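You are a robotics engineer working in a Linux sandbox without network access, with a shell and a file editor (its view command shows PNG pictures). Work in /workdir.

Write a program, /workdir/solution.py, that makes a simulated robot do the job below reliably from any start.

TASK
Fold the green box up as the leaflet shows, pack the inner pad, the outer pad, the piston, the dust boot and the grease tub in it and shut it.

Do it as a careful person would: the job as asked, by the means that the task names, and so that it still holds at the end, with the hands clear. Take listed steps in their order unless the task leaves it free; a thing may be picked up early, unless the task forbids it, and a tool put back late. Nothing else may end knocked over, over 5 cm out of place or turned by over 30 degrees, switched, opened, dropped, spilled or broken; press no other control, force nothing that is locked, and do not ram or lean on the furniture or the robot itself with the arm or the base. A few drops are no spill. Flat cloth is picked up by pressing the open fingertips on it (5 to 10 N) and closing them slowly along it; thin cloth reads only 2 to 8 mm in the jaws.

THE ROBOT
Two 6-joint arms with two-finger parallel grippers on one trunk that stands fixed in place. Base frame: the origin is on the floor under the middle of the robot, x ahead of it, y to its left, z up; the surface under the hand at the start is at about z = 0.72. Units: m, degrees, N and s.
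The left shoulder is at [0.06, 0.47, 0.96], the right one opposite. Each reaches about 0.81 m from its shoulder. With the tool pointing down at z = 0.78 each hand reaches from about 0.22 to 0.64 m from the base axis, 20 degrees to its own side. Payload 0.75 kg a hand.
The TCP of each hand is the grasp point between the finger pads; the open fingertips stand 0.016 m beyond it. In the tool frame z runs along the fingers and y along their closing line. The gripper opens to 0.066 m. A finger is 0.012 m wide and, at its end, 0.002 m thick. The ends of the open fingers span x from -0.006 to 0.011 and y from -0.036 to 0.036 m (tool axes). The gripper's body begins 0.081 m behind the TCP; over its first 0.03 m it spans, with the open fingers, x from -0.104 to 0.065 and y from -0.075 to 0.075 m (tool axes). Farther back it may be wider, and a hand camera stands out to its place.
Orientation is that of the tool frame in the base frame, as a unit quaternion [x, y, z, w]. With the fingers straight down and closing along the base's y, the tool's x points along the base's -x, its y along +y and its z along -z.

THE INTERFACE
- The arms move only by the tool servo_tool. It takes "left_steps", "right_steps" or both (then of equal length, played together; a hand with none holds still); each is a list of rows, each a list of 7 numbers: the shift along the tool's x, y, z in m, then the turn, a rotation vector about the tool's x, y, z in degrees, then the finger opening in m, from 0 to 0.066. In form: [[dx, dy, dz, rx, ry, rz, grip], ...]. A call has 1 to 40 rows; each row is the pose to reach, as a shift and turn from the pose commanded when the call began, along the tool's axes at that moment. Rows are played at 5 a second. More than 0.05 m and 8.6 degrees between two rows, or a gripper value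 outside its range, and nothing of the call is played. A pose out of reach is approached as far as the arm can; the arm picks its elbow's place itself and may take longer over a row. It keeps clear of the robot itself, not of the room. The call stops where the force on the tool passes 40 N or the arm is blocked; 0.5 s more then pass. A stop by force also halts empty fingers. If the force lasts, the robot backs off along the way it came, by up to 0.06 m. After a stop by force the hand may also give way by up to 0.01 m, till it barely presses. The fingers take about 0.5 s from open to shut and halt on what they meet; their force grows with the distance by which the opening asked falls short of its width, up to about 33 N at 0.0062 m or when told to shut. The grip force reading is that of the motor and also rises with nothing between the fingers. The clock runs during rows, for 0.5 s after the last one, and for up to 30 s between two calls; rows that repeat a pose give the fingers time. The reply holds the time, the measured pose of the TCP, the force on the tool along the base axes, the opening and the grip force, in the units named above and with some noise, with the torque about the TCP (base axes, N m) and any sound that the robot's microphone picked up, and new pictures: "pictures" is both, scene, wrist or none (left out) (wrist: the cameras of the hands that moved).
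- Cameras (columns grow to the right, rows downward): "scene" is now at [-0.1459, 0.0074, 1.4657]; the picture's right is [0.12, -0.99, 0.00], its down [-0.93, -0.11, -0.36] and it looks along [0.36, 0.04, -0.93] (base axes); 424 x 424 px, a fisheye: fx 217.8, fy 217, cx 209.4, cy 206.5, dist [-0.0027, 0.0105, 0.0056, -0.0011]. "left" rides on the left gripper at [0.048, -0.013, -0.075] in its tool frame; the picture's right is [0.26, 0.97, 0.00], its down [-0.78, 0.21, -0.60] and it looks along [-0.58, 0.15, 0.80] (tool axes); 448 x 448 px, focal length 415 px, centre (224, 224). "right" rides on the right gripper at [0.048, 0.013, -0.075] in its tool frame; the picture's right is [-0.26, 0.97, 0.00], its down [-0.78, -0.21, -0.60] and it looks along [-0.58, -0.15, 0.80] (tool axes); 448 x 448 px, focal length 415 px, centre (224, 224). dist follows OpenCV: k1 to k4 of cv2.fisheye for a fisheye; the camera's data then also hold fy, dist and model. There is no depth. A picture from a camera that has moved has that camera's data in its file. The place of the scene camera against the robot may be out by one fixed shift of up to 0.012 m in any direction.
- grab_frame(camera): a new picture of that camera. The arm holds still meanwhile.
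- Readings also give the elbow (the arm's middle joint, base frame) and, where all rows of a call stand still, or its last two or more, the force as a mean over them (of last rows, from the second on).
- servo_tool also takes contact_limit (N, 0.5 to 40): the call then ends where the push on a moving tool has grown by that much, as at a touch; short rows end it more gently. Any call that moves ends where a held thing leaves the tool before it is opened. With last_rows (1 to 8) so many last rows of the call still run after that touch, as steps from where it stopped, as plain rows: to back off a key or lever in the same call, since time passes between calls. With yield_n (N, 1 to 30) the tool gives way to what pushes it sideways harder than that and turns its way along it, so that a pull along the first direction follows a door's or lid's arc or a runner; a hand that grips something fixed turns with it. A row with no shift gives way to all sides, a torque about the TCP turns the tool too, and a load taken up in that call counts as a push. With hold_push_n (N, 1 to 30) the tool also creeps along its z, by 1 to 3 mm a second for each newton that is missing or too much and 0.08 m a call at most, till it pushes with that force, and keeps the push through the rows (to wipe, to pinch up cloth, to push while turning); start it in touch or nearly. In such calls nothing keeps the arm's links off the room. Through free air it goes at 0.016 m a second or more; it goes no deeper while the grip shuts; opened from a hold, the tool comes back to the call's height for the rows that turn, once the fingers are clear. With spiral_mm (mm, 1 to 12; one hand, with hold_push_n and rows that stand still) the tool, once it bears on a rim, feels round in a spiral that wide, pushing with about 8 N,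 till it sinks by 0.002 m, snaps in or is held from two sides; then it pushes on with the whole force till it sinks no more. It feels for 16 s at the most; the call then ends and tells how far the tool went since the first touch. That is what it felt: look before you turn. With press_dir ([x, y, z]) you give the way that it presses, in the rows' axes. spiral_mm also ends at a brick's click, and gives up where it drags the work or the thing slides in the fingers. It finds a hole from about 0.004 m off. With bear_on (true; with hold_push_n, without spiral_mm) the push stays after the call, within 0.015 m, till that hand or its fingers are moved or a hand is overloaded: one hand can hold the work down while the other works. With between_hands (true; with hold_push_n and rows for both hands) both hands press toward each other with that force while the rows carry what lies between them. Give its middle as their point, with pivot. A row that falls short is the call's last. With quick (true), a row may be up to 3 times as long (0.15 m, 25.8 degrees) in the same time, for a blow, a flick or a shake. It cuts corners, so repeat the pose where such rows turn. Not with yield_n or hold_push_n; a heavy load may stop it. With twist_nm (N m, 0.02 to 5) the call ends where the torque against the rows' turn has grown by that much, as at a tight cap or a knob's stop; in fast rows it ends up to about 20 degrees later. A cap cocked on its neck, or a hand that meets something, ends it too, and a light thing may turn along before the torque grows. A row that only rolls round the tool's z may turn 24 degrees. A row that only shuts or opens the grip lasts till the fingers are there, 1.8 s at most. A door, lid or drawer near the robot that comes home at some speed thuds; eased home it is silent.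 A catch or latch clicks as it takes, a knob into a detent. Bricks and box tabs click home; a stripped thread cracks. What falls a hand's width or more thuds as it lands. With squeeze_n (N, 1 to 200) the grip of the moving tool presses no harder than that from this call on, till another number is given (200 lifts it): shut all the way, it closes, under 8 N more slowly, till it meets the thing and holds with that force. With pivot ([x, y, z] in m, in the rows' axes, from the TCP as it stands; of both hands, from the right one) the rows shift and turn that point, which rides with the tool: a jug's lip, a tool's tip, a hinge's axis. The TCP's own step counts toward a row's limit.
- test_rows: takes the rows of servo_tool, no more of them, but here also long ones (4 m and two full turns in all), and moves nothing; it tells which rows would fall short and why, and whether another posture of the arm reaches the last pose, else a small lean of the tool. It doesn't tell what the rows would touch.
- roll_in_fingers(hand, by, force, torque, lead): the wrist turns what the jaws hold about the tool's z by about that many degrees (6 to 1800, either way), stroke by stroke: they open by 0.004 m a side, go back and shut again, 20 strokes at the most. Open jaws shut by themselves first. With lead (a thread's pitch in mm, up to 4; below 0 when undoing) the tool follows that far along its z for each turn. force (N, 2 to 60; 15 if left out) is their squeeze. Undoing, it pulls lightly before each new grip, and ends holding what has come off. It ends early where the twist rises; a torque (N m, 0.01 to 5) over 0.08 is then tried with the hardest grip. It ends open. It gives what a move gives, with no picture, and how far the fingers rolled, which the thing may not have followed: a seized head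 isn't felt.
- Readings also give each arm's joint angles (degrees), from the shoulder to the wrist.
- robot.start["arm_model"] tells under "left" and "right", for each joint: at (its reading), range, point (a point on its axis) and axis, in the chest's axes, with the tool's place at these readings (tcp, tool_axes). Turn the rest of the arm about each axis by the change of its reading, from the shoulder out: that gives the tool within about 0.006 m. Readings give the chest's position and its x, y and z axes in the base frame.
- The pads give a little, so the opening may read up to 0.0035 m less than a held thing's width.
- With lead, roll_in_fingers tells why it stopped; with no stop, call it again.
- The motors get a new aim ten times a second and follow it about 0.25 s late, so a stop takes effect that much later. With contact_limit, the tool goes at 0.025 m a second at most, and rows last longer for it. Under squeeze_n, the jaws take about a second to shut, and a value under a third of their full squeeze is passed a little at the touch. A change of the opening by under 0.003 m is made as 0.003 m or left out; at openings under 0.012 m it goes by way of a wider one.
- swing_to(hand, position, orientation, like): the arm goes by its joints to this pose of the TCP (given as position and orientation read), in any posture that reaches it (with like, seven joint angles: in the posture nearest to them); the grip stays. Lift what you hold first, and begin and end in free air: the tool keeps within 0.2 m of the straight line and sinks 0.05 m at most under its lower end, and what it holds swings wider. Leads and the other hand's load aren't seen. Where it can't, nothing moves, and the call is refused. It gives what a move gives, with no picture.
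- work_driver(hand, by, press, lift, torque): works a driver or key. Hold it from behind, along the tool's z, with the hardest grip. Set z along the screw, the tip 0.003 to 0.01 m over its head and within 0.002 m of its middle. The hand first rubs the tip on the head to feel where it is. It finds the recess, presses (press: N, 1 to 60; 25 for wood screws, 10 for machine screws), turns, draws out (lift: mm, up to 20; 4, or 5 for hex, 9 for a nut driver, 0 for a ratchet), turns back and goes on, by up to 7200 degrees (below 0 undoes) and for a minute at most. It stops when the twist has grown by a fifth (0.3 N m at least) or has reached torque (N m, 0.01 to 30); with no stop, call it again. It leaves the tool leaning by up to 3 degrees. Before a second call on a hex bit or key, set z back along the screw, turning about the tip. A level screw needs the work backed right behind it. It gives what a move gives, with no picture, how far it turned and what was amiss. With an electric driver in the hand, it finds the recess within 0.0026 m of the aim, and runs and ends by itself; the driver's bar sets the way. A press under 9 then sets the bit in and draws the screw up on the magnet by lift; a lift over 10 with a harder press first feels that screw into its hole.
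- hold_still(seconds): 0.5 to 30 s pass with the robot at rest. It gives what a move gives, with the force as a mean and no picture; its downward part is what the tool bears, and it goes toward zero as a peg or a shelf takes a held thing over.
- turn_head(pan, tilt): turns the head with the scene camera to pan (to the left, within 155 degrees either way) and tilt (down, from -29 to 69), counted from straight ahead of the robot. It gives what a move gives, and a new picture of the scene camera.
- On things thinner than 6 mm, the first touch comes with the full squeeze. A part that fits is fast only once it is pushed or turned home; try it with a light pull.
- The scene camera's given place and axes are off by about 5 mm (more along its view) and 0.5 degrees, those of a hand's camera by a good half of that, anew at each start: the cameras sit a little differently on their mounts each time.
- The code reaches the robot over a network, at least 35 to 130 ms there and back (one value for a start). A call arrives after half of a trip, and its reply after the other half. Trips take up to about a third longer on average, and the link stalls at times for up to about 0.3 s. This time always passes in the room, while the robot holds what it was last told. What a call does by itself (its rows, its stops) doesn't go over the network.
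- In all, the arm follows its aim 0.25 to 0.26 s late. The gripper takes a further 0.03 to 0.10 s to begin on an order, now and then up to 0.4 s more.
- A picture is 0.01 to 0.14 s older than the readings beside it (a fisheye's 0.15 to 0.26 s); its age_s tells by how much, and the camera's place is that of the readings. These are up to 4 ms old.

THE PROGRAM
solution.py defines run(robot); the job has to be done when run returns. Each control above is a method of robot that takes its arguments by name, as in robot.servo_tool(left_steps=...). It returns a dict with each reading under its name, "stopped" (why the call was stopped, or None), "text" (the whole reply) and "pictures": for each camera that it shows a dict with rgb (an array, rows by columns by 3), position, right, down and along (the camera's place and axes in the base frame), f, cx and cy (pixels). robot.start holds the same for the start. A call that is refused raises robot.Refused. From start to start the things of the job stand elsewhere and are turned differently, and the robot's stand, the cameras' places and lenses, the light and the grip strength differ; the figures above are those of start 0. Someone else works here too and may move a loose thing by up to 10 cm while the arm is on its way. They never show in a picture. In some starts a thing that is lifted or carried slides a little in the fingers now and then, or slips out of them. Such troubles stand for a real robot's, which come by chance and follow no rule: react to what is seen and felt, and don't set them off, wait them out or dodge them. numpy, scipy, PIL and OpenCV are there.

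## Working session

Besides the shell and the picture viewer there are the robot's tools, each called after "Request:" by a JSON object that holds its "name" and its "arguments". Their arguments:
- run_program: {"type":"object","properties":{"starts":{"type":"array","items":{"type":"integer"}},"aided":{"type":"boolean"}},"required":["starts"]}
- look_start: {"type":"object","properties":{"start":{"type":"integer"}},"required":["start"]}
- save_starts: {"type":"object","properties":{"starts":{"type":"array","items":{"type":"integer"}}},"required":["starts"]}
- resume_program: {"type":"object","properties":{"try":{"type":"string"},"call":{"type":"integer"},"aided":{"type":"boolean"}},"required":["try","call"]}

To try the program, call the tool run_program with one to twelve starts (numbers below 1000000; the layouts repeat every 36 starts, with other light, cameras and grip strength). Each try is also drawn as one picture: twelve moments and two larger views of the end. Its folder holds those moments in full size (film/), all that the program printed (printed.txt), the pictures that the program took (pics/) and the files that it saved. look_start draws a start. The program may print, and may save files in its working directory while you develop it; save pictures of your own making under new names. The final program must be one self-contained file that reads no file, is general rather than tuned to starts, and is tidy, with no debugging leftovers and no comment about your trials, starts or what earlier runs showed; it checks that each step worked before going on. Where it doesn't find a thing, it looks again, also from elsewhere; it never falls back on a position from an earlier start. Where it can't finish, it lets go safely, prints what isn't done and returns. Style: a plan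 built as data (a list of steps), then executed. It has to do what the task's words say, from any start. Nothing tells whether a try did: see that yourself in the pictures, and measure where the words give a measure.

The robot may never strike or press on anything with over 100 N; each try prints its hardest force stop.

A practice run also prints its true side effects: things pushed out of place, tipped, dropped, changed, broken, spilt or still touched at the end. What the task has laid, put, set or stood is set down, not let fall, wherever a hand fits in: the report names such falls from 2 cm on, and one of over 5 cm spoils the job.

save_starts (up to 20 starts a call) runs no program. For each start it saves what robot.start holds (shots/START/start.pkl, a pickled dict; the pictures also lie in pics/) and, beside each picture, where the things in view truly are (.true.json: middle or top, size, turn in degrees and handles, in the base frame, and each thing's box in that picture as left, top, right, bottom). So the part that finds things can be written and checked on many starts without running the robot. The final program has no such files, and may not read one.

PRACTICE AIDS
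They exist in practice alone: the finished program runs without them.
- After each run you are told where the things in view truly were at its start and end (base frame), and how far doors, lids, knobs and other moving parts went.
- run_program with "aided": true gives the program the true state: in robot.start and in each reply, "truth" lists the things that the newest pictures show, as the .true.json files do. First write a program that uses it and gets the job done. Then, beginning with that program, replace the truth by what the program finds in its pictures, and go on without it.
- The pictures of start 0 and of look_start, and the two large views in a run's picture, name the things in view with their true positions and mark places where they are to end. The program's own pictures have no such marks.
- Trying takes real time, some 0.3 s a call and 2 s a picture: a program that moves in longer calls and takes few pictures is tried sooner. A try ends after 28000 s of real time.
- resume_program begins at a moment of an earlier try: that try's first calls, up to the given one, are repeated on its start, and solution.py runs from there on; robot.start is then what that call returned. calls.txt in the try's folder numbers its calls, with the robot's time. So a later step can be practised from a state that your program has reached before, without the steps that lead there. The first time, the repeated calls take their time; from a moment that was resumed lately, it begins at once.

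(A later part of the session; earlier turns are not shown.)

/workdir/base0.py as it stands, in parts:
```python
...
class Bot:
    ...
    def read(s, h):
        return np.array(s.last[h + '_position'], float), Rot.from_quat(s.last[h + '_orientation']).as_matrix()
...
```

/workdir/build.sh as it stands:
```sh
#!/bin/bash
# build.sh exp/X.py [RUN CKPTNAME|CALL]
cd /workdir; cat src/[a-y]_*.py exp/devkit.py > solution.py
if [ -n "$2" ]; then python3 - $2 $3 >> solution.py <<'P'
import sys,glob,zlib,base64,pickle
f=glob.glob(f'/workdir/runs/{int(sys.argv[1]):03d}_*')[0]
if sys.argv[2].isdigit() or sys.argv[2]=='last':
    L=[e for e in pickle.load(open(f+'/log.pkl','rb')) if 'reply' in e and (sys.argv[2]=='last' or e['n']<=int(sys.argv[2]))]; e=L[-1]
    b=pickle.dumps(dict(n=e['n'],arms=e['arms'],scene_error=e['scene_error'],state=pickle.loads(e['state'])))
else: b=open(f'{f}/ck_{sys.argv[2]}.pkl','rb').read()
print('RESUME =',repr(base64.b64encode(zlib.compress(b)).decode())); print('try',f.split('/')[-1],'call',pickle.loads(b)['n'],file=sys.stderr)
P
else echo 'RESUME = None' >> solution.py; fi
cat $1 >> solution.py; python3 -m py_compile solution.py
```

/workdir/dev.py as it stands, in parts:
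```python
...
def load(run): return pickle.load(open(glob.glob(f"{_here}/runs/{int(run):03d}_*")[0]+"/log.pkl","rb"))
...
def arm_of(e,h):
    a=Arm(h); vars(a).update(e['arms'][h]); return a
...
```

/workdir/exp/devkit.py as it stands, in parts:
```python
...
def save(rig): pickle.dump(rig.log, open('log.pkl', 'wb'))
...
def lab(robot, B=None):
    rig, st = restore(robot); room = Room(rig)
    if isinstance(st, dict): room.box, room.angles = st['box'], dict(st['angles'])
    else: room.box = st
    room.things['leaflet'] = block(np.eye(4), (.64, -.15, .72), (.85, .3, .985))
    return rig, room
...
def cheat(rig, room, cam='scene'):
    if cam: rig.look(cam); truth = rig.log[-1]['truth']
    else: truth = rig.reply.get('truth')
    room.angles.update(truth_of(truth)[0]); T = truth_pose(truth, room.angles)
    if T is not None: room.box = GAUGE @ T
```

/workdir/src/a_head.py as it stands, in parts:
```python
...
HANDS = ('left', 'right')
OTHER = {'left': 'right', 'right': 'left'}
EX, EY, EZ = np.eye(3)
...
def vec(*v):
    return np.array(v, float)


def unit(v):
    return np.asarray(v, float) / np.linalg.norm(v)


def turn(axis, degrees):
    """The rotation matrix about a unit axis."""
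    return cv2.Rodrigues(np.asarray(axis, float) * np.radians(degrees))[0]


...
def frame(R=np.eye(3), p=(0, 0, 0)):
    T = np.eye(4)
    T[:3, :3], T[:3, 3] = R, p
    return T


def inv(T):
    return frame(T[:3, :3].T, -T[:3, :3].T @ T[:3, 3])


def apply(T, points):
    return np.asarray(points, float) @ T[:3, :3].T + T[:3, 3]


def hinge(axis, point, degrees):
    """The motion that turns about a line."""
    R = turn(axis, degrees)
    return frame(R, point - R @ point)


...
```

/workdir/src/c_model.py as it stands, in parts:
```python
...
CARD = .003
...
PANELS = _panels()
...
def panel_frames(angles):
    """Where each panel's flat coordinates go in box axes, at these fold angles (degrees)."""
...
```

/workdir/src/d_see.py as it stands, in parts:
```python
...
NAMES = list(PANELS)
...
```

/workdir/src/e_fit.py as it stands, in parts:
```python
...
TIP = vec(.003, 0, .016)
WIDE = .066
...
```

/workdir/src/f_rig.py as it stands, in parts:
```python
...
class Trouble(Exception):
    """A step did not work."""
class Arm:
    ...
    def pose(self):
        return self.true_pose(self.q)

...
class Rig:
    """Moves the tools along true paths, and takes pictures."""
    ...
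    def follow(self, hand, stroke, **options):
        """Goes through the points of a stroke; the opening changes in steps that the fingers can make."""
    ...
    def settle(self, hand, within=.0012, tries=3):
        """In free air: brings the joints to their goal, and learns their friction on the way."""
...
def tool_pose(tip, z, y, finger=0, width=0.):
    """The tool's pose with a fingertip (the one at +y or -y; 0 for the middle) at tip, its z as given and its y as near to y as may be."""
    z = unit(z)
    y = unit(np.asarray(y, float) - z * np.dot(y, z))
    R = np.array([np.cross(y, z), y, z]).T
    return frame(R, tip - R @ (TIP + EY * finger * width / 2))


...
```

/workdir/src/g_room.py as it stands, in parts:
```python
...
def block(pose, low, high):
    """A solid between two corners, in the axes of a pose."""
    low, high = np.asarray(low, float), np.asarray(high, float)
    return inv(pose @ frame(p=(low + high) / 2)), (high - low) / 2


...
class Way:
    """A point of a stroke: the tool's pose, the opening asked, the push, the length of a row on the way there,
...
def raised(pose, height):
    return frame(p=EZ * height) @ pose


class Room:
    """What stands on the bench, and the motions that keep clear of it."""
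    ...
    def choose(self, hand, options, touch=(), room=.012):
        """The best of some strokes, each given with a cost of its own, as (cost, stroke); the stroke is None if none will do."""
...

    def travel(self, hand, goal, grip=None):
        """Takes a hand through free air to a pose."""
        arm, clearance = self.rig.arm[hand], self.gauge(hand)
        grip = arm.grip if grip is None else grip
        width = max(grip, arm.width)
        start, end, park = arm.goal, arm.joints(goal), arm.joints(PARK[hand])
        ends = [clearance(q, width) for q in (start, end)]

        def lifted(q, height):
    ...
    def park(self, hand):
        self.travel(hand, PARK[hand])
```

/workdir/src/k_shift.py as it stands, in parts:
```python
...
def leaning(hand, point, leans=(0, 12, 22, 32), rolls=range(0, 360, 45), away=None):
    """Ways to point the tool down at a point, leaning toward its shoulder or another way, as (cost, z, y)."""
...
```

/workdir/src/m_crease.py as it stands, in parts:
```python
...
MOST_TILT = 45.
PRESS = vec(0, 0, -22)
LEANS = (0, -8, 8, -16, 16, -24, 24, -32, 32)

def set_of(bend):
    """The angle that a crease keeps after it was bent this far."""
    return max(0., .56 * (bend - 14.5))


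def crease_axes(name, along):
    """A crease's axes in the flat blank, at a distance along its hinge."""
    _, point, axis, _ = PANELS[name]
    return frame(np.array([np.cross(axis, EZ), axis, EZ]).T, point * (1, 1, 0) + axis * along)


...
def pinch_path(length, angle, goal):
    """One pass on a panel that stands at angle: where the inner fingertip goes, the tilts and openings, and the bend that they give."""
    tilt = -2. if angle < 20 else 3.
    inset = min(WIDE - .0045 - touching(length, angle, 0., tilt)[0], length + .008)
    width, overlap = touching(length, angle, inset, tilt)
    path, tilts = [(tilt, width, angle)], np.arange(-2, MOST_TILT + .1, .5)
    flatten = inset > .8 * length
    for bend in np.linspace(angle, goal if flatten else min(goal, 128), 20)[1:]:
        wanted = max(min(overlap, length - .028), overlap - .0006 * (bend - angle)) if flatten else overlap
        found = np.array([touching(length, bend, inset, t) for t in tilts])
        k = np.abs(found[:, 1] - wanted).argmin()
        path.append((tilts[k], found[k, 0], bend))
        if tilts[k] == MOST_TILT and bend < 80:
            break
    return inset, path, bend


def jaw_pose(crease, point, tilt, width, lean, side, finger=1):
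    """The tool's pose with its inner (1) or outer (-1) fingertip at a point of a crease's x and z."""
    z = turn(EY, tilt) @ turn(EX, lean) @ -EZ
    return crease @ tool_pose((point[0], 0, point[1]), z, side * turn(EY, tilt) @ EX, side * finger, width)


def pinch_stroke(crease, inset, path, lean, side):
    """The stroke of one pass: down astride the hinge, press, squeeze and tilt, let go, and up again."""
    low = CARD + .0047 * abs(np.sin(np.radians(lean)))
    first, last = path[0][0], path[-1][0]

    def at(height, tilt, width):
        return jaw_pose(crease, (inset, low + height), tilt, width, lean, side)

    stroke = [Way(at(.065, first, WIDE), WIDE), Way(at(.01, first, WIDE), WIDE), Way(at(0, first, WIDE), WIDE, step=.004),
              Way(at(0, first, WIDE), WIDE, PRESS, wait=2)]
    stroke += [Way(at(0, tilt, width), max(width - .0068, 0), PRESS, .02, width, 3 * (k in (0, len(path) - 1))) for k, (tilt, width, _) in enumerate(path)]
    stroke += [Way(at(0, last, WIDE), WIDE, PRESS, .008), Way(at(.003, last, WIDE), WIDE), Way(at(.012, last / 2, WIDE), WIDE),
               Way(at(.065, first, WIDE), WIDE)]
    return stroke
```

Request:
{"name": "resume_program", "arguments": {"try": "021_start34", "call": 32, "aided": true}}

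```text
start 34: the program ran to its end; ended at 168 s after 71 calls; force stops 0; side effects: none; picture: runs/023_start34/film.png
truly, at the start (base frame, m): green box middle [0.419, 0.02, 0.721], turned -4.0 degrees; inner pad middle [0.285, -0.14, 0.728], turned -55.0 degrees; green box inside top [0.419, 0.022, 0.723], turned -4.0 degrees; outer pad middle [0.587, -0.21, 0.728], turned -152.0 degrees; piston middle [0.32, -0.273, 0.733], turned 165.0 degrees; dust boot middle [0.4, -0.21, 0.728], turned -4.0 degrees; grease tub middle [0.615, -0.116, 0.732], turned -122.0 degrees; green box back wall middle [0.426, 0.12, 0.721], turned to -0.0 degrees (shut 90.0, open 0.0); green box left side middle [0.293, 0.028, 0.721], turned to 0.0 degrees (shut 90.0, open 0.0); green box front wall middle [0.412, -0.081, 0.721], turned to -0.0 degrees (shut 90.0, open 0.0); green box right side middle [0.544, 0.011, 0.721], turned to 0.0 degrees (shut 90.0, open 0.0); green box left back ear middle [0.3, 0.128, 0.721], turned to 0.0 degrees (shut 90.0, open 0.0); green box right back ear middle [0.551, 0.111, 0.721], turned to 0.0 degrees (shut 90.0, open 0.0); green box wall top middle [0.41, -0.108, 0.721], turned to -0.0 degrees (shut 90.0, open 0.0); green box lid middle [0.432, 0.216, 0.721], turned to 0.0 degrees (shut 90.0, open 0.0); green box left front ear middle [0.286, -0.074, 0.721], turned to -0.0 degrees (shut 90.0, open 0.0)
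truly, at the end (base frame, m): green box middle [0.433, 0.075, 0.722], turned -3.0 degrees; inner pad middle [0.285, -0.14, 0.728], turned -55.0 degrees; green box inside top [0.433, 0.077, 0.723], turned -3.0 degrees; outer pad middle [0.587, -0.21, 0.728], turned -152.0 degrees; piston middle [0.32, -0.273, 0.733], turned 165.0 degrees; dust boot middle [0.4, -0.21, 0.728], turned -4.0 degrees; grease tub middle [0.615, -0.116, 0.732], turned -122.0 degrees; green box left lid wing middle [0.334, 0.28, 0.735], turned to 48.6 degrees (shut 90.0, open 0.0); green box lid middle [0.443, 0.271, 0.721], turned to 0.0 degrees (shut 90.0, open 0.0); green box lid flap middle [0.448, 0.362, 0.722], turned to 0.3 degrees (shut 90.0, open 0.0); green box back wall middle [0.438, 0.175, 0.722], turned to -0.1 degrees (shut 90.0, open 0.0); green box left side middle [0.32, 0.081, 0.743], turned to 62.3 degrees (shut 90.0, open 0.0); green box right lid wing middle [0.558, 0.268, 0.722], turned to 0.4 degrees (shut 90.0, open 0.0); green box right back ear middle [0.563, 0.168, 0.722], turned to 0.2 degrees (shut 90.0, open 0.0); new thermostat middle [0.368, -0.543, 0.745], turned -90.0 degrees; green box right side middle [0.558, 0.068, 0.722], turned to 0.2 degrees (shut 90.0, open 0.0)
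truly, parts that move: green box back wall turns from 90 (shut) to 0 (open) degrees: -0 at the start, -0.1 to 0.2 on the way, -0.1 at the end; green box left side turns from 90 (shut) to 0 (open) degrees: 0 at the start, 0 to 125.8 on the way, 62.3 at the end; green box front wall turns from 90 (shut) to 0 (open) degrees: -0 at the start, -0 to 0.2 on the way, 0.1 at the end; green box right side turns from 90 (shut) to 0 (open) degrees: 0 at the start, 0 to 0.2 on the way, 0.2 at the end; green box left back ear turns from 90 (shut) to 0 (open) degrees: 0 at the start, 0 to 0.1 on the way, 0.1 at the end; green box right back ear turns from 90 (shut) to 0 (open) degrees: 0 at the start, 0 to 0.2 on the way, 0.2 at the end; green box wall top turns from 90 (shut) to 0 (open) degrees: -0 at the start, -0.1 to -0 on the way, -0.1 at the end; green box lid turns from 90 (shut) to 0 (open) degrees: 0 at the start, -0.1 to 0.1 on the way, 0 at the end
63 t23 w58 b84 tip -85 52 11.6 miss 2.7 2.4 -3.4 F -10 4 12 w 45.4 g 0 | sideL 97 | 419 77 721 y-1 t0
64 done       tip -94 51 77.6 miss 0.8 0.6 7.2 F -2 2 -9 w 65.9 g 0 | sideL 63 | 422 78 721 y-2 t0
sideL inset 40.1 bend 145 [-0.06 -0.14 -0.99] cost 1.29 slack 11 gap 25 q [ 47.  26. 105.  13.  45. 127.]
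   tips [39.4  0.9  2.5] [-25.8   1.2   5.7]
71 t23 w58 b84 tip -85 52 11.4 miss 3.1 2.5 -3.6 F -9 3 12 w 45.4 g 0 | sideL 98 | 421 78 721 y-2 t0
72 done       tip -93 50 77.7 miss 1.5 -0.3 7.3 F -1 2 -7 w 65.6 g 0 | sideL 63 | 424 79 721 y-2 t0
wingL inset 21.6 bend 74 [ 0.03 -0.   -1.  ] cost 0.00 slack 14 gap 29 q [ 34.  12. 130.   0.  36. 122.]
   tips [19.8  1.4  2. ] [-44.5   1.4   0.1]
77 t11 w60 b21 tip -106 209 7.7 miss -1.2 1.4 -1.0 F -13 6 20 w 58.6 g 10 | wingL 20 sideL 63 | 424 79 722 y-2 t0
78 t34 w55 b54 tip -98 209 16.0 miss 0.3 1.4 -2.2 F -14 4 19 w 48.3 g 0 | wingL 20 sideL 63 | 424 79 722 y-2 t0
79 done       tip -108 207 73.1 miss 0.7 -1.0 6.2 F -2 1 -8 w 63.7 g 0 | wingL 20 sideL 62 | 426 78 722 y-2 t0
wingL inset 25.1 bend 128 [ 0.03 -0.   -1.  ] cost 0.00 slack 15 gap 19 q [ 33.  13. 128.   0.  36. 121.]
   tips [22.9  1.2  1.9] [-41.3   1.3  -0.1]
84 t2 w61 b25 tip -104 209 2.9 miss -1.9 1.1 -0.8 F -13 6 19 w 58.2 g 9 | wingL 26 sideL 62 | 426 78 722 y-2 t0
85 t22 w54 b60 tip -99 209 12.1 miss -2.0 1.3 -0.8 F -17 7 23 w 51.5 g 6 | wingL 60 sideL 62 | 426 78 722 y-2 t0
86 t35 w46 b82 tip -92 209 14.8 miss -1.2 1.2 -1.5 F -16 5 21 w 41.6 g 0 | wingL 87 sideL 62 | 426 78 722 y-2 t0
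87 done       tip -105 206 71.9 miss 0.4 -1.6 5.1 F -2 2 -10 w 65.9 g 0 | wingL 44 sideL 62 | 430 76 722 y-3 t0
wingL inset 32.7 bend 172 [-0.05  0.   -1.  ] cost 0.00 slack 15 gap 15 q [ 30.  17. 122.   4.  44. 115.]
   tips [31.9  1.5  2.1] [-32.6   1.5   5.5]
95 t17 w61 b57 tip -90 209 9.5 miss 3.9 1.2 -2.4 F -9 5 10 w 49.9 g 2 | wingL 75 sideL 62 | 431 76 722 y-3 t0
96 t32 w51 b84 tip -84 210 13.2 miss 2.5 1.5 -3.4 F -13 4 13 w 39.4 g 0 | wingL 100 sideL 62 | 431 76 722 y-3 t0
97 done       tip -97 208 74.1 miss 0.4 -0.2 4.4 F -1 1 -10 w 63.7 g 0 | wingL 49 sideL 62 | 432 75 722 y-3 t0
wingL inset 35.2 bend 172 [-0.05  0.   -1.  ] cost 0.00 slack 15 gap 17 q [ 30.  17. 121.   4.  44. 114.]
   tips [33.7 -0.3  2.1] [-29.9  -0.5   5.6]
102 t10 w61 b55 tip -89 208 6.2 miss 3.0 -0.4 -1.9 F -9 4 13 w 51.2 g 0 | wingL 70 sideL 62 | 432 75 722 y-3 t0
103 done       tip -94 208 74.1 miss 0.8 -0.4 4.4 F -2 2 -9 w 65.9 g 0 | wingL 49 sideL 62 | 433 75 722 y-3 t0
```

```bash
cd /workdir && head -20 runs/023*/printed.txt
```

```text
sideL inset 13.7 bend 61 [ 0.03 -0.   -1.  ] cost 0.12 slack 14 gap 20 q [ 57.  25. 108.  -0.  46. 146.]
   tips [12.9  1.7  2.3] [-53.    1.6  -0.2]
41 t14 w61 b20 tip -118 52 8.8 miss -0.4 2.0 -1.3 F -14 9 20 w 58.6 g 8 | sideL 19 | 406 74 721 y-1 t0
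42 t41 w56 b54 tip -110 52 20.5 miss -0.6 2.1 -1.0 F -18 10 25 w 54.4 g 5 | sideL 53 | 406 74 721 y-1 t0
stopped: stopped in row 1 (left hand): the held thing left the tool; the commanded pose is now the measured one []
43 t45 w55 b61 tip -107 53 18.8 miss 0.0 0.0 0.0 F 11 -8 2 w 44.2 g 0 | sideL 22 | 413 74 721 y-1 t0
44 done       tip -119 49 73.2 miss 1.8 -1.2 6.3 F -1 3 -8 w 64.3 g 0 | sideL 22 | 419 75 721 y-1 t0
sideL inset 17.2 bend 128 [-0.05 -0.14 -0.99] cost 1.19 slack 12 gap 16 q [ 50.  24. 109.  13.  43. 130.]
   tips [17.4  0.7  2.9] [-46.2   1.1   5.7]
52 t28 w56 b55 tip -109 52 15.5 miss 0.0 1.8 -1.1 F -14 6 18 w 56.0 g 5 | sideL 55 | 418 75 721 y-1 t0
53 t45 w48 b83 tip -101 52 20.6 miss -0.2 2.0 0.0 F -17 7 23 w 49.3 g 6 | sideL 80 | 419 75 721 y-1 t0
54 t45 w29 b111 tip -89 54 9.5 miss 5.7 3.8 -4.3 F -2 -0 13 w 16.6 g 1 | sideL 126 | 419 75 721 y-1 t0
55 done       tip -116 49 78.1 miss 1.5 -0.9 7.8 F -1 3 -8 w 65.6 g 0 | sideL 63 | 421 76 722 y-1 t0
sideL inset 40.0 bend 145 [-0.06 -0.14 -0.99] cost 1.29 slack 11 gap 25 q [ 47.  26. 105.  13.  45. 127.]
   tips [39.2  0.3  2.6] [-26.    0.5   5.7]
63 t23 w58 b84 tip -85 52 11.6 miss 2.7 2.4 -3.4 F -10 4 12 w 45.4 g 0 | sideL 97 | 419 77 721 y-1 t0
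64 done       tip -94 51 77.6 miss 0.8 0.6 7.2 F -2 2 -9 w 65.9 g 0 | sideL 63 | 422 78 721 y-2 t0
sideL inset 40.1 bend 145 [-0.06 -0.14 -0.99] cost 1.29 slack 11 gap 25 q [ 47.  26. 105.  13.  45. 127.]
   tips [39.4  0.9  2.5] [-25.8   1.2   5.7]
71 t23 w58 b84 tip -85 52 11.4 miss 3.1 2.5 -3.6 F -9 3 12 w 45.4 g 0 | sideL 98 | 421 78 721 y-2 t0
```

```bash
cd /workdir && python3 - <<'E'
def sub(p,a,b):
    s=open(p).read(); assert a in s,(p,a); open(p,'w').write(s.replace(a,b))
p='src/m_crease.py'; s=open(p).read()
s=s[:s.index('def pinch_stroke')]+'''def pinch_stroke(crease, inset, path, lean, side):
    """The stroke of one pass: above the hinge, down astride it, press, squeeze and tilt, the same way back, and up."""
    low = CARD + .0047 * abs(np.sin(np.radians(lean)))
    press, push = crease[:3, :3] @ (0, 0, -18), crease[:3, :3] @ (4, 0, -18)

    def at(height, tilt, width):
        return jaw_pose(crease, (inset, low + height), tilt, width, lean, side)

    above, near, down = (at(height, path[0][0], WIDE) for height in (.065, .01, 0))
    over = [Way(at(0, tilt, width), max(width - np.interp(bend, (30, 80, 110), (.011, .007, .004)), 0), push, .02, width) for tilt, width, bend in path]
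    over[0].wait = over[-1].wait = 2
    back = [Way(way.pose, min(way.width + .001, WIDE), press, .02) for way in over[-2::-1]]
    return [Way(above, WIDE), Way(near, WIDE), Way(down, WIDE, step=.004), Way(down, WIDE, press, wait=1),
            *over, *back, Way(down, WIDE, press), Way(near, WIDE), Way(above, WIDE)]


def pinch(room, hand, name, length, along, goal):
    """One pass of creasing a panel whose parent lies flat."""
    rig, angle = room.rig, room.angles.get(name, 0.)
    inset, path, bend = pinch_path(length, angle, min(goal, 52) if angle < 8 else goal)
    crease = room.box @ panel_frames(room.angles)[PANELS[name][0]] @ crease_axes(name, along)
    stroke = room.choose(hand, [(abs(lean) / 12, pinch_stroke(crease, inset, path, lean, side)) for lean in LEANS for side in (1, -1)], NAMES)[1]
    if stroke is None:
        raise Trouble(f'the {hand} hand cannot reach the {name}')
    print(name, 'inset %.1f bend %.0f' % (inset * 1000, bend), stroke[0].pose[:3, 2].round(2), room.note)  # DEV
    room.travel(hand, stroke[0].pose, WIDE)
    rig.follow(hand, stroke[:2])
    rig.settle(hand)
    over = stroke[4:4 + len(path)]
    start = sum(bend < 27 for _, _, bend in path) if angle < 12 else 0
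    rolling = max(sum(bend < 95 for _, _, bend in path), start)
    phases = [(stroke[2:4] + over[:start], 10), (over[start:rolling], 6.5), (over[rolling:], 16), (stroke[4 + len(path):], 16)]
    for ways, squeeze in phases:
        if ways and not rig.follow(hand, ways, squeeze_n=squeeze):
            rig.follow(hand, [Way(raised(rig.arm[hand].aim, .004), rig.arm[hand].width), Way(raised(rig.arm[hand].aim, .07), WIDE)])
            break
        sync(rig, room, name, hand)  # DEV
    room.angles[name] = max(angle, set_of(bend))
'''
s=s.replace("PRESS = vec(0, 0, -22)\n","").replace("np.linspace(angle, goal if flatten else min(goal, 128), 20)[1:]","np.linspace(angle, goal, int((goal - angle) / 5.5) + 2)[1:]").replace("    flatten = inset > .8 * length\n","    flatten = inset > .8 * length\n    goal = goal if flatten else min(goal, 128)\n")
open(p,'w').write(s)
E
cat >> src/k_shift.py <<'E'


def hold(room, hand, spots, away, force=14.):
    """Presses the floor down at one of some spots, with the tool leaning away from the other hand's work."""
    options = []
    for k, spot in enumerate(spots):
        point = apply(room.box, (*spot, CARD))
        for cost, z, y in leaning(hand, point, (22, 30, 14), away=room.box[:3, :3] @ unit(away)):
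            down = tool_pose(point, z, y)
            bulk = np.dot(down[:3, 0], room.box[:3, :3] @ unit(away))
            options.append((.3 * k + abs(cost - .8) + .6 * abs(bulk), [Way(raised(down, .07), 0.), Way(raised(down, .012), 0.), Way(down, 0., step=.004),
                                                                  Way(down, 0., -EZ * force, wait=1)]))
    stroke = room.choose(hand, options, ('floor',))[1]
    if stroke is None:
        raise Trouble(f'the {hand} hand cannot hold the box')
    print('hold', hand, apply(inv(room.box) @ stroke[2].pose, TIP).round(3), stroke[1].pose[:3, 2].round(2), room.note)  # DEV
    room.travel(hand, stroke[0].pose, 0.)
    room.rig.follow(hand, stroke[1:])


def let_go(room, hand):
    arm = room.rig.arm[hand]
    room.rig.follow(hand, [Way(arm.aim, arm.grip), Way(raised(arm.aim, .01), arm.grip, step=.006), Way(raised(arm.aim, .07), arm.grip)])
E
cat > src/n_ears.py <<'E'
# ---------------------------------------------------------------- folding an ear in
# An ear's axes: origin at the foot of its hinge, x along the side wall, y into the box, z up the hinge.
# One finger sweeps round the hinge behind the ear, and then pinches it to the wall against the other.

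EAR_TOP = .0457


def ear_axes(room, name):
    side = PANELS[name][0]
    across, along = np.sign(PANELS[side][1][0]), -np.sign(PANELS[name][1][1])
    T = room.box @ panel_frames(room.angles)[side]
    return apply(T, (PANELS[side][1][0], PANELS[name][1][1], CARD / 2)), T[:3, :3] @ np.array([along * EY, EZ, across * EX]).T


def finger_end(depth):
    """The corners of the last stretch of the finger at +y, from its tip."""
    return np.array([(x, y, -up) for up in (0, depth) for x in (-.0049 - .364 * up, .0046 + .25 * up) for y in (.1 * up, .002 + .425 * up)])


def ear_stroke(foot, axes, z, side, start, goal, radius=.035, depth=.016):
    """The stroke that takes an ear from start to goal and back until it stands free."""
    wall, inward, up = axes.T
    R = tool_pose(np.zeros(3), z, side * inward * (1, 1, 0))[:3, :3]
    pusher, other = (finger_end(depth) * (1, s, 1) @ R.T for s in (side, -side))
    closing = side * R[:, 1]

    def at(angle, gap=0., height=0.):
        c, s = np.cos(np.radians(angle)), np.sin(np.radians(angle))
        along, behind = -c * wall + s * inward, -s * wall - c * inward
        tip = foot + up * (EAR_TOP - depth) + along * (radius - (pusher @ along).mean()) + behind * (CARD / 2 + gap - (pusher @ behind).min())
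        width = (np.dot(tip - foot, inward) + (other @ inward).max() + CARD / 2) / np.dot(closing, inward)
        width = np.clip(width + np.interp(angle, (95, 125), (.008, 0)), 0, WIDE)
        return frame(R, tip + EZ * height - R @ (TIP + EY * side * width / 2)), width

    first = min(start, 0) if start < 40 else start
    ways = [at(first, .008, .05), at(first, .008)] + [at(a) for a in np.arange(first, goal, 11.)] + [at(goal)]
    stroke = [Way(pose, width, step=.01 if k else .025) for k, (pose, width) in enumerate(ways)]
    stroke[-1].grip, stroke[-1].wait = 0., 3
    return stroke + [Way(*at(a, gap, height), step=.015) for a, gap, height in ((160, 0, 0), (140, 0, 0), (120, 0, 0), (100, .002, 0), (90, .004, .005), (90, .004, .05))]


def fold_ear(room, hand, name, goal=172):
    rig = room.rig
    foot, axes = ear_axes(room, name)
    outward, wall = unit(-axes[:, 1] * (1, 1, 0)), axes[:, 0]
    options = []
    for tilt in (8, 0, -8):
        for lean in LEANS:
            z = -unit(EZ + outward * np.tan(np.radians(tilt)) + wall * np.tan(np.radians(lean)))
            options += [(abs(lean) / 20 + (8 - tilt) / 16, ear_stroke(foot, axes, z, side, room.angles.get(name, 0.), goal)) for side in (1, -1)]
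    stroke = room.choose(hand, options, (name, PANELS[name][0]))[1]
    if stroke is None:
        raise Trouble(f'the {hand} hand cannot reach the {name}')
    print(name, stroke[0].pose[:3, 2].round(2), room.note)  # DEV
    room.travel(hand, stroke[0].pose, stroke[0].grip)
    rig.follow(hand, stroke[:11], squeeze_n=12); sync(rig, room, name, hand)  # DEV
    rig.follow(hand, stroke[11:-6]); sync(rig, room, name, hand)  # DEV
    rig.follow(hand, stroke[-6:])
    room.angles[name] = set_of(goal)
E
cat > exp/c4.py <<'E'
def crease(rig, room, h, name, L, goal, along, want):
    for k in range(4):
        if room.angles.get(name, 0) >= want: break
        cheat(rig, room, h); pinch(room, h, name, L, along, goal); cheat(rig, room, h); sync(rig, room, 'SET')
def run(robot):
    rig, room = lab(robot)
    try:
        crease(rig, room, 'left', 'sideL', .0477, 148, .05, 70)
        crease(rig, room, 'left', 'sideR', .0477, 148, -.05, 70)
        room.park('left'); cheat(rig, room); sync(rig, room, 'sides')
        for h, ears, spot in (('right', ('fearL', 'fearR'), .045), ('left', ('bearL', 'bearR'), -.045)):
            hold(room, OTHER[h], [(0, spot)], (0, spot, 0))
            for name in ears:
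                cheat(rig, room); fold_ear(room, h, name); cheat(rig, room, h); sync(rig, room, 'SET')
            room.park(h); let_go(room, OTHER[h]); room.park(OTHER[h]); cheat(rig, room); sync(rig, room, 'ears')
    except Trouble as e: print('TROUBLE', e)
    finally:
        save(rig)
E
cat >> dev.py <<'E'
class Dummy:
    """A robot that does as told, for dry runs."""
    Refused=Exception
    def __init__(s): s.start=load(21)[0]['reply']
def dry(run,n):
    e=[e for e in load(run) if 'reply' in e and e['n']<=n][-1]
    rig=Rig.__new__(Rig); rig.arm={h:arm_of(e,h) for h in HANDS}; rig.log=[]; rig.reply=e['reply']; rig.rows=0
    def send(tracks,**o):
        rig.rows+=max(map(len,tracks.values()))+3
        for h,t in tracks.items():
            a=rig.arm[h]; a.command,a.grip=t[-1]; a.q=a.goal; a.width=a.grip
        return True
    rig.send=send; room=Room(rig); st=pickle.loads(e['state']); room.box,room.angles=st['box'],dict(st['angles'])
    room.things['leaflet'] = block(np.eye(4), (.64, -.15, .72), (.85, .3, .985))
    return rig,room
def sync(*a): pass
E
cat > /tmp/t.py <<'E'
from dev import *
import time
rig,room=dry(21,32); t=time.time()
for n,al in (('sideL',.05),('sideR',-.05)):
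    for k in range(3): pinch(room,'left',n,.0477,al,148)
room.park('left'); print(room.angles,rig.rows/5,time.time()-t)
for h, ears, spot in (('right', ('fearL', 'fearR'), .045), ('left', ('bearL', 'bearR'), -.045)):
    hold(room, OTHER[h], [(0, spot)], (0, spot, 0))
    for name in ears: fold_ear(room,h,name)
    room.park(h); let_go(room, OTHER[h]); room.park(OTHER[h])
print(room.angles,rig.rows/5,time.time()-t)
E
python3 /tmp/t.py
```

```text
sideL inset 13.7 bend 52 [ 0.03 -0.   -1.  ] cost 0.00 slack 18 gap 20 q [ 57.  26. 106.  -0.  47. -34.]
sideL inset 16.9 bend 80 [-0.05  0.   -1.  ] cost 0.23 slack 13 gap 29 q [ 54.  26. 104.   5.  51. 140.]
sideL inset 23.4 bend 128 [-0.05 -0.14 -0.99] cost 0.89 slack 13 gap 18 q [ 51.  24. 110.  13.  42. 131.]
sideR inset 13.7 bend 52 [-0.04 -0.14 -0.99] cost 2.12 slack 8 gap 32 q [ 33.  56.  49.  10.  73. -61.]
sideR inset 16.9 bend 80 [ 0.05 -0.   -1.  ] cost 1.18 slack 9 gap 29 q [ 37.  55.  49.   0.  73. -55.]
sideR inset 23.4 bend 128 [ 0.05 -0.   -1.  ] cost 0.87 slack 10 gap 19 q [ 37.  54.  52.   0.  72. -54.]
{'lid': 0.0, 'back': -0.0, 'wingL': 0.4, 'flap': 0.3, 'wingR': 0.3, 'bearL': 0.0, 'bearR': 0.1, 'sideL': np.float64(63.56000000000001), 'sideR': np.float64(63.56000000000001), 'front': 0.0} 88.0 0.7981107234954834
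hold left [0.    0.045 0.003] [-0.01 -0.37 -0.93] cost 0.08 slack 23 gap 19 q [37. 32. 98. 30. 40. 15.]
fearL [-0.14  0.   -0.99] cost 1.29 slack 13 gap 19 q [ 62.  39.  81.   8.  62. 151.]
fearR [ 0.13  0.52 -0.84] cost 4.72 slack 4 gap 25 q [ 36.  54.  58.  30.  44. 113.]
hold right [-0.    -0.045  0.003] [ 0.01  0.37 -0.93] cost 0.10 slack 14 gap 14 q [51. 48. 65. 18. 49. 44.]
bearL [-0.14  0.   -0.99] cost 1.03 slack 32 gap 21 q [ 49.  21. 115.  10.  49. -48.]
bearR [ 0.14 -0.   -0.99] cost 1.11 slack 15 gap 22 q [ 31.  47.  66.  -3.  59. 122.]
{'lid': 0.0, 'back': -0.0, 'wingL': 0.4, 'flap': 0.3, 'wingR': 0.3, 'bearL': 88.2, 'bearR': 88.2, 'sideL': np.float64(63.56000000000001), 'sideR': np.float64(63.56000000000001), 'front': 0.0, 'fearL': 88.2, 'fearR': 88.2} 169.2 1.9377350807189941
```

```bash
cd /workdir && sed -i 's/and bend < 80:/and bend < 74:/' src/m_crease.py && ./build.sh exp/c4.py 21 32
```

```text
try 021_start34 call 32
```

Request:
{"name": "resume_program", "arguments": {"try": "021_start34", "call": 32, "aided": true}}

```text
start 34: the program ran to its end; ended at 118 s after 39 calls; force stops 1, the hardest at 40 N; side effects: none; picture: runs/024_start34/film.png
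truly, at the start (base frame, m): green box middle [0.419, 0.02, 0.721], turned -4.0 degrees; inner pad middle [0.285, -0.14, 0.728], turned -55.0 degrees; green box inside top [0.419, 0.022, 0.723], turned -4.0 degrees; outer pad middle [0.587, -0.21, 0.728], turned -152.0 degrees; piston middle [0.32, -0.273, 0.733], turned 165.0 degrees; dust boot middle [0.4, -0.21, 0.728], turned -4.0 degrees; grease tub middle [0.615, -0.116, 0.732], turned -122.0 degrees; green box back wall middle [0.426, 0.12, 0.721], turned to -0.0 degrees (shut 90.0, open 0.0); green box left side middle [0.293, 0.028, 0.721], turned to 0.0 degrees (shut 90.0, open 0.0); green box front wall middle [0.412, -0.081, 0.721], turned to -0.0 degrees (shut 90.0, open 0.0); green box right side middle [0.544, 0.011, 0.721], turned to 0.0 degrees (shut 90.0, open 0.0); green box left back ear middle [0.3, 0.128, 0.721], turned to 0.0 degrees (shut 90.0, open 0.0); green box right back ear middle [0.551, 0.111, 0.721], turned to 0.0 degrees (shut 90.0, open 0.0); green box wall top middle [0.41, -0.108, 0.721], turned to -0.0 degrees (shut 90.0, open 0.0); green box lid middle [0.432, 0.216, 0.721], turned to 0.0 degrees (shut 90.0, open 0.0); green box left front ear middle [0.286, -0.074, 0.721], turned to -0.0 degrees (shut 90.0, open 0.0)
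truly, at the end (base frame, m): green box middle [0.463, 0.073, 0.721], turned 1.0 degrees; inner pad middle [0.285, -0.14, 0.728], turned -55.0 degrees; green box inside top [0.463, 0.075, 0.723], turned 1.0 degrees; outer pad middle [0.587, -0.21, 0.728], turned -152.0 degrees; piston middle [0.32, -0.273, 0.733], turned 165.0 degrees; dust boot middle [0.4, -0.21, 0.728], turned -4.0 degrees; grease tub middle [0.615, -0.116, 0.732], turned -122.0 degrees; green box left back ear middle [0.354, 0.172, 0.745], turned to -0.2 degrees (shut 90.0, open 0.0); green box left side middle [0.356, 0.072, 0.745], turned to 75.2 degrees (shut 90.0, open 0.0); green box back wall middle [0.462, 0.174, 0.721], turned to -0.0 degrees (shut 90.0, open 0.0); green box left lid wing middle [0.345, 0.271, 0.722], turned to 0.4 degrees (shut 90.0, open 0.0); green box left front ear middle [0.357, -0.031, 0.745], turned to -0.3 degrees (shut 90.0, open 0.0); green box lid middle [0.46, 0.27, 0.721], turned to -0.0 degrees (shut 90.0, open 0.0); green box front wall middle [0.465, -0.027, 0.722], turned to 0.0 degrees (shut 90.0, open 0.0); green box wall top middle [0.466, -0.055, 0.722], turned to -0.1 degrees (shut 90.0, open 0.0); green box right side middle [0.589, 0.075, 0.722], turned to 0.2 degrees (shut 90.0, open 0.0)
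truly, parts that move: green box back wall turns from 90 (shut) to 0 (open) degrees: -0 at the start, -0 to 0.2 on the way, -0 at the end; green box left side turns from 90 (shut) to 0 (open) degrees: 0 at the start, 0 to 140.3 on the way, 75.2 at the end; green box front wall turns from 90 (shut) to 0 (open) degrees: -0 at the start, -0 to 0.3 on the way, 0 at the end; green box right side turns from 90 (shut) to 0 (open) degrees: 0 at the start, 0 to 0.2 on the way, 0.2 at the end; green box left back ear turns from 90 (shut) to 0 (open) degrees: 0 at the start, -11.2 to 0.1 on the way, -0.2 at the end; green box right back ear turns from 90 (shut) to 0 (open) degrees: 0 at the start, 0 to 0.2 on the way, 0.2 at the end; green box wall top turns from 90 (shut) to 0 (open) degrees: -0 at the start, -0.1 to -0 on the way, -0.1 at the end; green box lid turns from 90 (shut) to 0 (open) degrees: 0 at the start, -0.2 to 0 on the way, -0 at the end
sideL inset 13.7 bend 52 [ 0.03 -0.   -1.  ] cost 0.00 slack 18 gap 20 q [ 57.  26. 106.  -0.  47. -34.]
39 sideL      tip -117 50 11.9 miss -0.9 0.0 -0.6 F -15 10 24 w 58.6 g 9 | sideL 26 | 406 74 721 y-1 t0
40 sideL      tip -110 50 20.8 miss -0.3 0.2 -0.0 F -19 10 25 w 55.0 g 6 | sideL 51 | 407 74 721 y-1 t0
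40 sideL      tip -110 50 20.8 miss -0.3 0.2 -0.0 F -19 10 25 w 55.0 g 6 | sideL 51 | 407 74 721 y-1 t0
41 sideL      tip -122 51 63.9 miss -0.8 1.0 -2.9 F -1 3 -9 w 65.9 g 0 | sideL 21 | 408 74 721 y-1 t0
42 SET        | sideL 21 | 408 74 721 y-1 t0
sideL inset 17.1 bend 128 [-0.05 -0.14 -0.99] cost 0.99 slack 13 gap 16 q [ 51.  23. 110.  13.  42. 131.]
47 sideL      tip -118 51 4.3 miss -0.5 0.7 -1.1 F 3 -5 22 w 65.0 g 0 | sideL 21 | 408 74 721 y-1 t0
stopped: stopped in row 16 (left hand): the force on the tool passed its limit at 40 N (the readings are from after the stop); the commanded pose is now the measured one []
50 SET        | sideL 36 | 423 73 722 y-1 t0
sideL inset 23.3 bend 128 [-0.06 -0.14 -0.99] cost 1.46 slack 10 gap 18 q [ 49.  25. 107.  13.  44. 129.]
57 sideL      tip -111 52 4.2 miss 0.2 2.0 -1.2 F 2 -1 21 w 65.3 g 0 | sideL 27 | 428 73 721 y-1 t0
58 sideL      tip -97 52 17.7 miss -0.3 1.9 0.4 F -19 10 24 w 48.3 g 6 | sideL 77 | 429 72 721 y-1 t0
59 sideL      tip -82 53 7.9 miss 3.2 3.1 -2.7 F -18 10 20 w 12.8 g 0 | sideL 123 | 436 72 721 y-1 t0
60 sideL      tip -109 48 76.8 miss 2.2 -1.9 6.4 F -2 3 -9 w 65.9 g 0 | sideL 63 | 438 73 721 y-1 t0
61 SET        | sideL 63 | 438 73 721 y-1 t0
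sideL inset 40.2 bend 148 [-0.06 -0.27 -0.96] cost 1.88 slack 11 gap 23 q [ 43.  26. 106.  24.  40. 115.]
66 sideL      tip -92 50 4.5 miss 2.0 0.3 -1.5 F -5 5 17 w 65.9 g 0 | sideL 63 | 438 73 721 y-2 t0
67 sideL      tip -81 51 16.1 miss 3.2 0.9 -2.4 F -13 3 16 w 49.9 g 0 | sideL 101 | 437 73 721 y-2 t0
stopped: stopped in row 12 (left hand): the held thing left the tool; the commanded pose is now the measured one []
70 SET        | sideL 75 | 463 73 721 y1 t0
TROUBLE the left hand cannot reach the sideR
```

```bash
cd /workdir && cut -c1-170 runs/024*/printed.txt | head -40
```

```text
sideL inset 13.7 bend 52 [ 0.03 -0.   -1.  ] cost 0.00 slack 18 gap 20 q [ 57.  26. 106.  -0.  47. -34.]
39 sideL      tip -117 50 11.9 miss -0.9 0.0 -0.6 F -15 10 24 w 58.6 g 9 | sideL 26 | 406 74 721 y-1 t0
40 sideL      tip -110 50 20.8 miss -0.3 0.2 -0.0 F -19 10 25 w 55.0 g 6 | sideL 51 | 407 74 721 y-1 t0
40 sideL      tip -110 50 20.8 miss -0.3 0.2 -0.0 F -19 10 25 w 55.0 g 6 | sideL 51 | 407 74 721 y-1 t0
41 sideL      tip -122 51 63.9 miss -0.8 1.0 -2.9 F -1 3 -9 w 65.9 g 0 | sideL 21 | 408 74 721 y-1 t0
42 SET        | sideL 21 | 408 74 721 y-1 t0
sideL inset 17.1 bend 128 [-0.05 -0.14 -0.99] cost 0.99 slack 13 gap 16 q [ 51.  23. 110.  13.  42. 131.]
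47 sideL      tip -118 51 4.3 miss -0.5 0.7 -1.1 F 3 -5 22 w 65.0 g 0 | sideL 21 | 408 74 721 y-1 t0
stopped: stopped in row 16 (left hand): the force on the tool passed its limit at 40 N (the readings are from after the stop); the commanded pose is now the measured one 
50 SET        | sideL 36 | 423 73 722 y-1 t0
sideL inset 23.3 bend 128 [-0.06 -0.14 -0.99] cost 1.46 slack 10 gap 18 q [ 49.  25. 107.  13.  44. 129.]
57 sideL      tip -111 52 4.2 miss 0.2 2.0 -1.2 F 2 -1 21 w 65.3 g 0 | sideL 27 | 428 73 721 y-1 t0
58 sideL      tip -97 52 17.7 miss -0.3 1.9 0.4 F -19 10 24 w 48.3 g 6 | sideL 77 | 429 72 721 y-1 t0
59 sideL      tip -82 53 7.9 miss 3.2 3.1 -2.7 F -18 10 20 w 12.8 g 0 | sideL 123 | 436 72 721 y-1 t0
60 sideL      tip -109 48 76.8 miss 2.2 -1.9 6.4 F -2 3 -9 w 65.9 g 0 | sideL 63 | 438 73 721 y-1 t0
61 SET        | sideL 63 | 438 73 721 y-1 t0
sideL inset 40.2 bend 148 [-0.06 -0.27 -0.96] cost 1.88 slack 11 gap 23 q [ 43.  26. 106.  24.  40. 115.]
66 sideL      tip -92 50 4.5 miss 2.0 0.3 -1.5 F -5 5 17 w 65.9 g 0 | sideL 63 | 438 73 721 y-2 t0
67 sideL      tip -81 51 16.1 miss 3.2 0.9 -2.4 F -13 3 16 w 49.9 g 0 | sideL 101 | 437 73 721 y-2 t0
stopped: stopped in row 12 (left hand): the held thing left the tool; the commanded pose is now the measured one []
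70 SET        | sideL 75 | 463 73 721 y1 t0
TROUBLE the left hand cannot reach the sideR
```

```bash
cd /workdir && cp src/m_crease.py exp/m_crease_onehand.old && cat > src/m_crease.py <<'E'
# ---------------------------------------------------------------- creasing a panel while the other hand holds its neighbour flat
# A crease's axes: origin on the table under the hinge, x toward the panel that stays flat, z up.
# A flat panel is first pinched up by its edge; once it keeps a small angle, the outer finger takes it over.

LEANS = (0, -8, 8, -16, 16, -24, 24, -32, 32)
SPRING = .032


def set_of(bend):
    """The angle that a crease keeps after it was bent this far."""
    return max(0., .56 * (bend - 14.5))


def moment(hinge_length, kept, bend):
    """The moment that holds a crease at an angle."""
    return SPRING * hinge_length * max(0., bend - max(kept, set_of(bend)))


def crease_axes(name, along):
    """A crease's axes in the flat blank, at a distance along its hinge."""
    _, point, axis, _ = PANELS[name]
    return frame(np.array([np.cross(axis, EZ), axis, EZ]).T, point * (1, 1, 0) + axis * along)


def face_point(radius, angle):
    """A point of a folded panel's outer face, in its crease's axes."""
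    c, s = np.cos(np.radians(angle)), np.sin(np.radians(angle))
    return vec(-radius * c - CARD / 2 * s, 0, CARD / 2 + radius * s - CARD / 2 * c)


def jaw_pose(crease, point, tilt, width, lean, side, finger):
    """The tool's pose with its inner (1) or outer (-1) fingertip at a point. It tilts inward about the hinge, and leans along it."""
    z = turn(EY, tilt) @ turn(EX, lean) @ -EZ
    lowest = .0047 * abs(np.sin(np.radians(lean)))
    return crease @ tool_pose(point + turn(EY, tilt) @ EZ * lowest, z, side * turn(EY, tilt) @ EX, side * finger, width)


def lift_stroke(crease, length, start, goal, lean, side):
    """The inner fingertip presses the flat neighbour, the outer one squeezes the edge, and the hand tilts about the first."""
    inner = vec(WIDE - .0045 + face_point(length, start)[0], 0, CARD)
    press, push = crease[:3, :3] @ (0, 0, -15), crease[:3, :3] @ (4, 0, -14)

    def reach(bend):
        x, _, z = face_point(length, bend) - inner
        return np.degrees(np.arctan2(z, -x)), np.hypot(x, z)

    def at(height, tilt, width):
        return jaw_pose(crease, inner + EZ * height, tilt, width, lean, side, 1)

    above, near, down = (at(height, -2, WIDE) for height in (.065, .01, 0))
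    path = [(reach(bend)[0] - reach(start)[0] - 2, reach(bend)[1]) for bend in np.linspace(start, goal, 8)]
    over = [Way(at(0, tilt, width), width - .011, push, .02, width) for tilt, width in path]
    over[0].wait = 2
    free = at(0, path[-1][0], WIDE)
    return [Way(above, WIDE), Way(near, WIDE), Way(down, WIDE, step=.004), Way(down, WIDE, press, wait=1), *over,
            Way(free, WIDE, press / 2, wait=1), Way(raised(free, .015), WIDE), Way(above, WIDE)]


def arc_stroke(crease, length, hinge_length, start, goal, tilt, lean, side):
    """The outer finger takes the panel's edge along its arc, and lets it come back."""
    up = turn(EY, tilt) @ EZ
    first = min(.012, face_point(length, start)[2] - .004)

    def at(bend, gap=0., height=0.):
        overlap = np.interp(bend, (50, 90), (first, .012))
        by_edge = face_point(length, bend) + overlap * (turn(EY, tilt) @ (.1, 0, -1))
        by_tip = face_point(length - overlap, bend)
        point = by_edge + (by_tip - by_edge) * np.interp(bend - tilt, (80, 95), (0, 1))
        return jaw_pose(crease, point + (-gap, 0, height), tilt, WIDE, lean, side, -1)

    def push(bend, kept):
        normal = turn(EY, bend) @ EZ
        size = moment(hinge_length, kept, bend) / (length - .012 * (bend > 90))
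        return crease[:3, :3] @ (normal * size + EX * np.interp(bend, (50, 90), (3, 0)))

    stroke = [Way(at(start, .008, .06), WIDE), Way(at(start, .008), WIDE, step=.012)]
    stroke += [Way(at(bend), WIDE, push(bend, start), .012) for bend in np.linspace(start, goal, int((goal - start) / 8) + 2)]
    stroke[-1].wait = 2
    rest = max(set_of(goal), start)
    stroke += [Way(at(bend), WIDE, push(bend, rest), .015) for bend in np.arange(goal - 15, rest, -15)]
    return stroke + [Way(at(rest, .008), WIDE), Way(at(rest, .008, .05), WIDE)]


def lift_edge(room, hand, name, length, alongs, goal=45.):
    """Pinches a flat panel up by its edge."""
    rig, start = room.rig, room.angles.get(name, 0.)
    options = [(abs(lean) / 8 + .2 * k, lift_stroke(room.box @ crease_axes(name, along), length, start, goal, lean, side))
               for k, along in enumerate(alongs) for lean in LEANS[:7] for side in (1, -1)]
    stroke = room.best(hand, options, (name, PANELS[name][0]), name)
    room.travel(hand, stroke[0].pose, WIDE)
    rig.follow(hand, stroke[:2])
    rig.settle(hand)
    done = rig.follow(hand, stroke[2:9], squeeze_n=10) and rig.follow(hand, stroke[9:-3], squeeze_n=6.5)
    sync(rig, room, 'lifted', hand)  # DEV
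    rig.follow(hand, stroke[-3:] if done else [Way(rig.arm[hand].aim, WIDE, wait=1), Way(raised(rig.arm[hand].aim, .06), WIDE)], squeeze_n=200)
    room.angles[name] = max(start, set_of(goal))


def take_over(room, hand, name, length, hinge_length, alongs, goal):
    """Bends a panel whose edge is off the table to an angle."""
    start = room.angles[name]
    options = [(abs(lean) / 20 + .2 * k + abs(tilt + 3) / 12, arc_stroke(room.box @ crease_axes(name, along), length, hinge_length, start, goal, tilt, lean, side))
               for k, along in enumerate(alongs) for tilt in (-3, 0) for lean in LEANS for side in (1, -1)]
    stroke = room.best(hand, options, (name, PANELS[name][0]), name)
    room.travel(hand, stroke[0].pose, WIDE)
    k = [w.wait for w in stroke].index(2) + 1  # DEV
    for a, b in ((0, 7), (7, 12), (12, k), (k, 99)): room.rig.follow(hand, stroke[a:b]); sync(room.rig, room, 'arc', hand)  # DEV
    room.angles[name] = max(start, set_of(goal))
E
python3 - <<'E'
def sub(p,a,b):
    s=open(p).read(); assert a in s,(p,a); open(p,'w').write(s.replace(a,b))
sub('src/g_room.py','''    def travel(self''','''    def best(self, hand, options, touch, what):
        stroke = self.choose(hand, options, touch)[1]
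        if stroke is None:
            raise Trouble(f'the {hand} hand cannot get at the {what}')
        print(what, hand, stroke[0].pose[:3, 2].round(2), self.note)  # DEV
        return stroke

    def travel(self''')
sub('src/n_ears.py','''    stroke = room.choose(hand, options, (name, PANELS[name][0]))[1]
    if stroke is None:
        raise Trouble(f'the {hand} hand cannot reach the {name}')
    print(name, stroke[0].pose[:3, 2].round(2), room.note)  # DEV
''','''    stroke = room.best(hand, options, (name, PANELS[name][0]), name)
''')
sub('src/k_shift.py','''    stroke = room.choose(hand, options, ('floor',))[1]
    if stroke is None:
        raise Trouble(f'the {hand} hand cannot hold the box')
    print('hold', hand, apply(inv(room.box) @ stroke[2].pose, TIP).round(3), stroke[1].pose[:3, 2].round(2), room.note)  # DEV
''','''    stroke = room.best(hand, options, (panel,), panel)
''')
sub('src/k_shift.py',"def hold(room, hand, spots, away, force=14.):\n    \"\"\"Presses the floor down","def hold(room, hand, panel, spots, away, force=17.):\n    \"\"\"Presses a flat panel down")
E
cat > exp/c4.py <<'E'
def crease(rig, room, h, name, L, H, goal, alongs):
    for k in range(3):
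        if room.angles.get(name, 0) >= 11: break
        lift_edge(room, h, name, L, alongs); cheat(rig, room, h); sync(rig, room, 'SET')
    take_over(room, h, name, L, H, alongs, goal); cheat(rig, room, h); sync(rig, room, 'SET')
def run(robot):
    rig, room = lab(robot)
    try:
        hold(room, 'right', 'floor', [(0, -.05)], -EY); cheat(rig, room, 'left')
        crease(rig, room, 'left', 'sideL', .0477, .1466, 150, (.05, .03))
        crease(rig, room, 'left', 'sideR', .0477, .1466, 150, (-.05, -.03))
        for name in ('bearL', 'bearR'):
            fold_ear(room, 'left', name); cheat(rig, room, 'left'); sync(rig, room, 'SET')
        let_go(room, 'right'); room.park('right'); hold(room, 'left', 'floor', [(0, .045)], EY); cheat(rig, room)
        for name in ('fearL', 'fearR'):
            fold_ear(room, 'right', name); cheat(rig, room, 'right'); sync(rig, room, 'SET')
    except Trouble as e: print('TROUBLE', e)
    finally:
        save(rig)
E
cat >> dev.py <<'E'
def dryrun(path,run,n):
    import time
    g=dict(globals()); rig,room=dry(run,n); t=time.time()
    g.update(lab=lambda r:(rig,room),cheat=lambda *a:None,save=lambda r:None); exec(open(path).read(),g); g['run'](None)
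    print('dry: %.0f s of motion, %.1f s cpu'%(rig.rows/5,time.time()-t)); return rig,room
E
python3 -c "
from dev import *
dryrun('exp/c4.py',21,32)" && ./build.sh exp/c4.py 21 32
```

```text
floor right [ 0.01  0.37 -0.93] cost 0.09 slack 15 gap 16 q [50. 48. 67. 18. 48. 43.]
sideL left [ 0.03 -0.   -1.  ] cost 0.12 slack 22 gap 17 q [ 57.  25. 108.  -0.  46. 146.]
sideL left [ 0.05 -0.14 -0.99] cost 0.40 slack 17 gap 12 q [ 55.  22. 114.   6.  35. 140.]
sideR left [-0.03  0.   -1.  ] cost 2.22 slack 4 gap 14 q [ 35.  60.  41.   3.  81. 123.]
sideR left [-0.01 -0.41 -0.91] cost 1.81 slack 13 gap 20 q [ 30.  50.  64.  27.  56. 105.]
bearL left [-0. -0. -1.] cost 0.52 slack 26 gap 17 q [ 52.  17. 119.   2.  43. 140.]
bearR left [-0.   -0.14 -0.99] cost 0.92 slack 15 gap 25 q [ 28.  47.  64.  10.  65. 112.]
floor left [-0.01 -0.37 -0.93] cost 0.13 slack 23 gap 18 q [37. 32. 98. 30. 40. 15.]
fearL right [-0. -0. -1.] cost 0.52 slack 15 gap 13 q [ 64.  37.  84.   0.  58. -23.]
fearR right [ 0.13  0.52 -0.84] cost 4.32 slack 6 gap 26 q [ 36.  53.  60.  30.  44. -67.]
dry: 109 s of motion, 1.6 s cputry 021_start34 call 32
```

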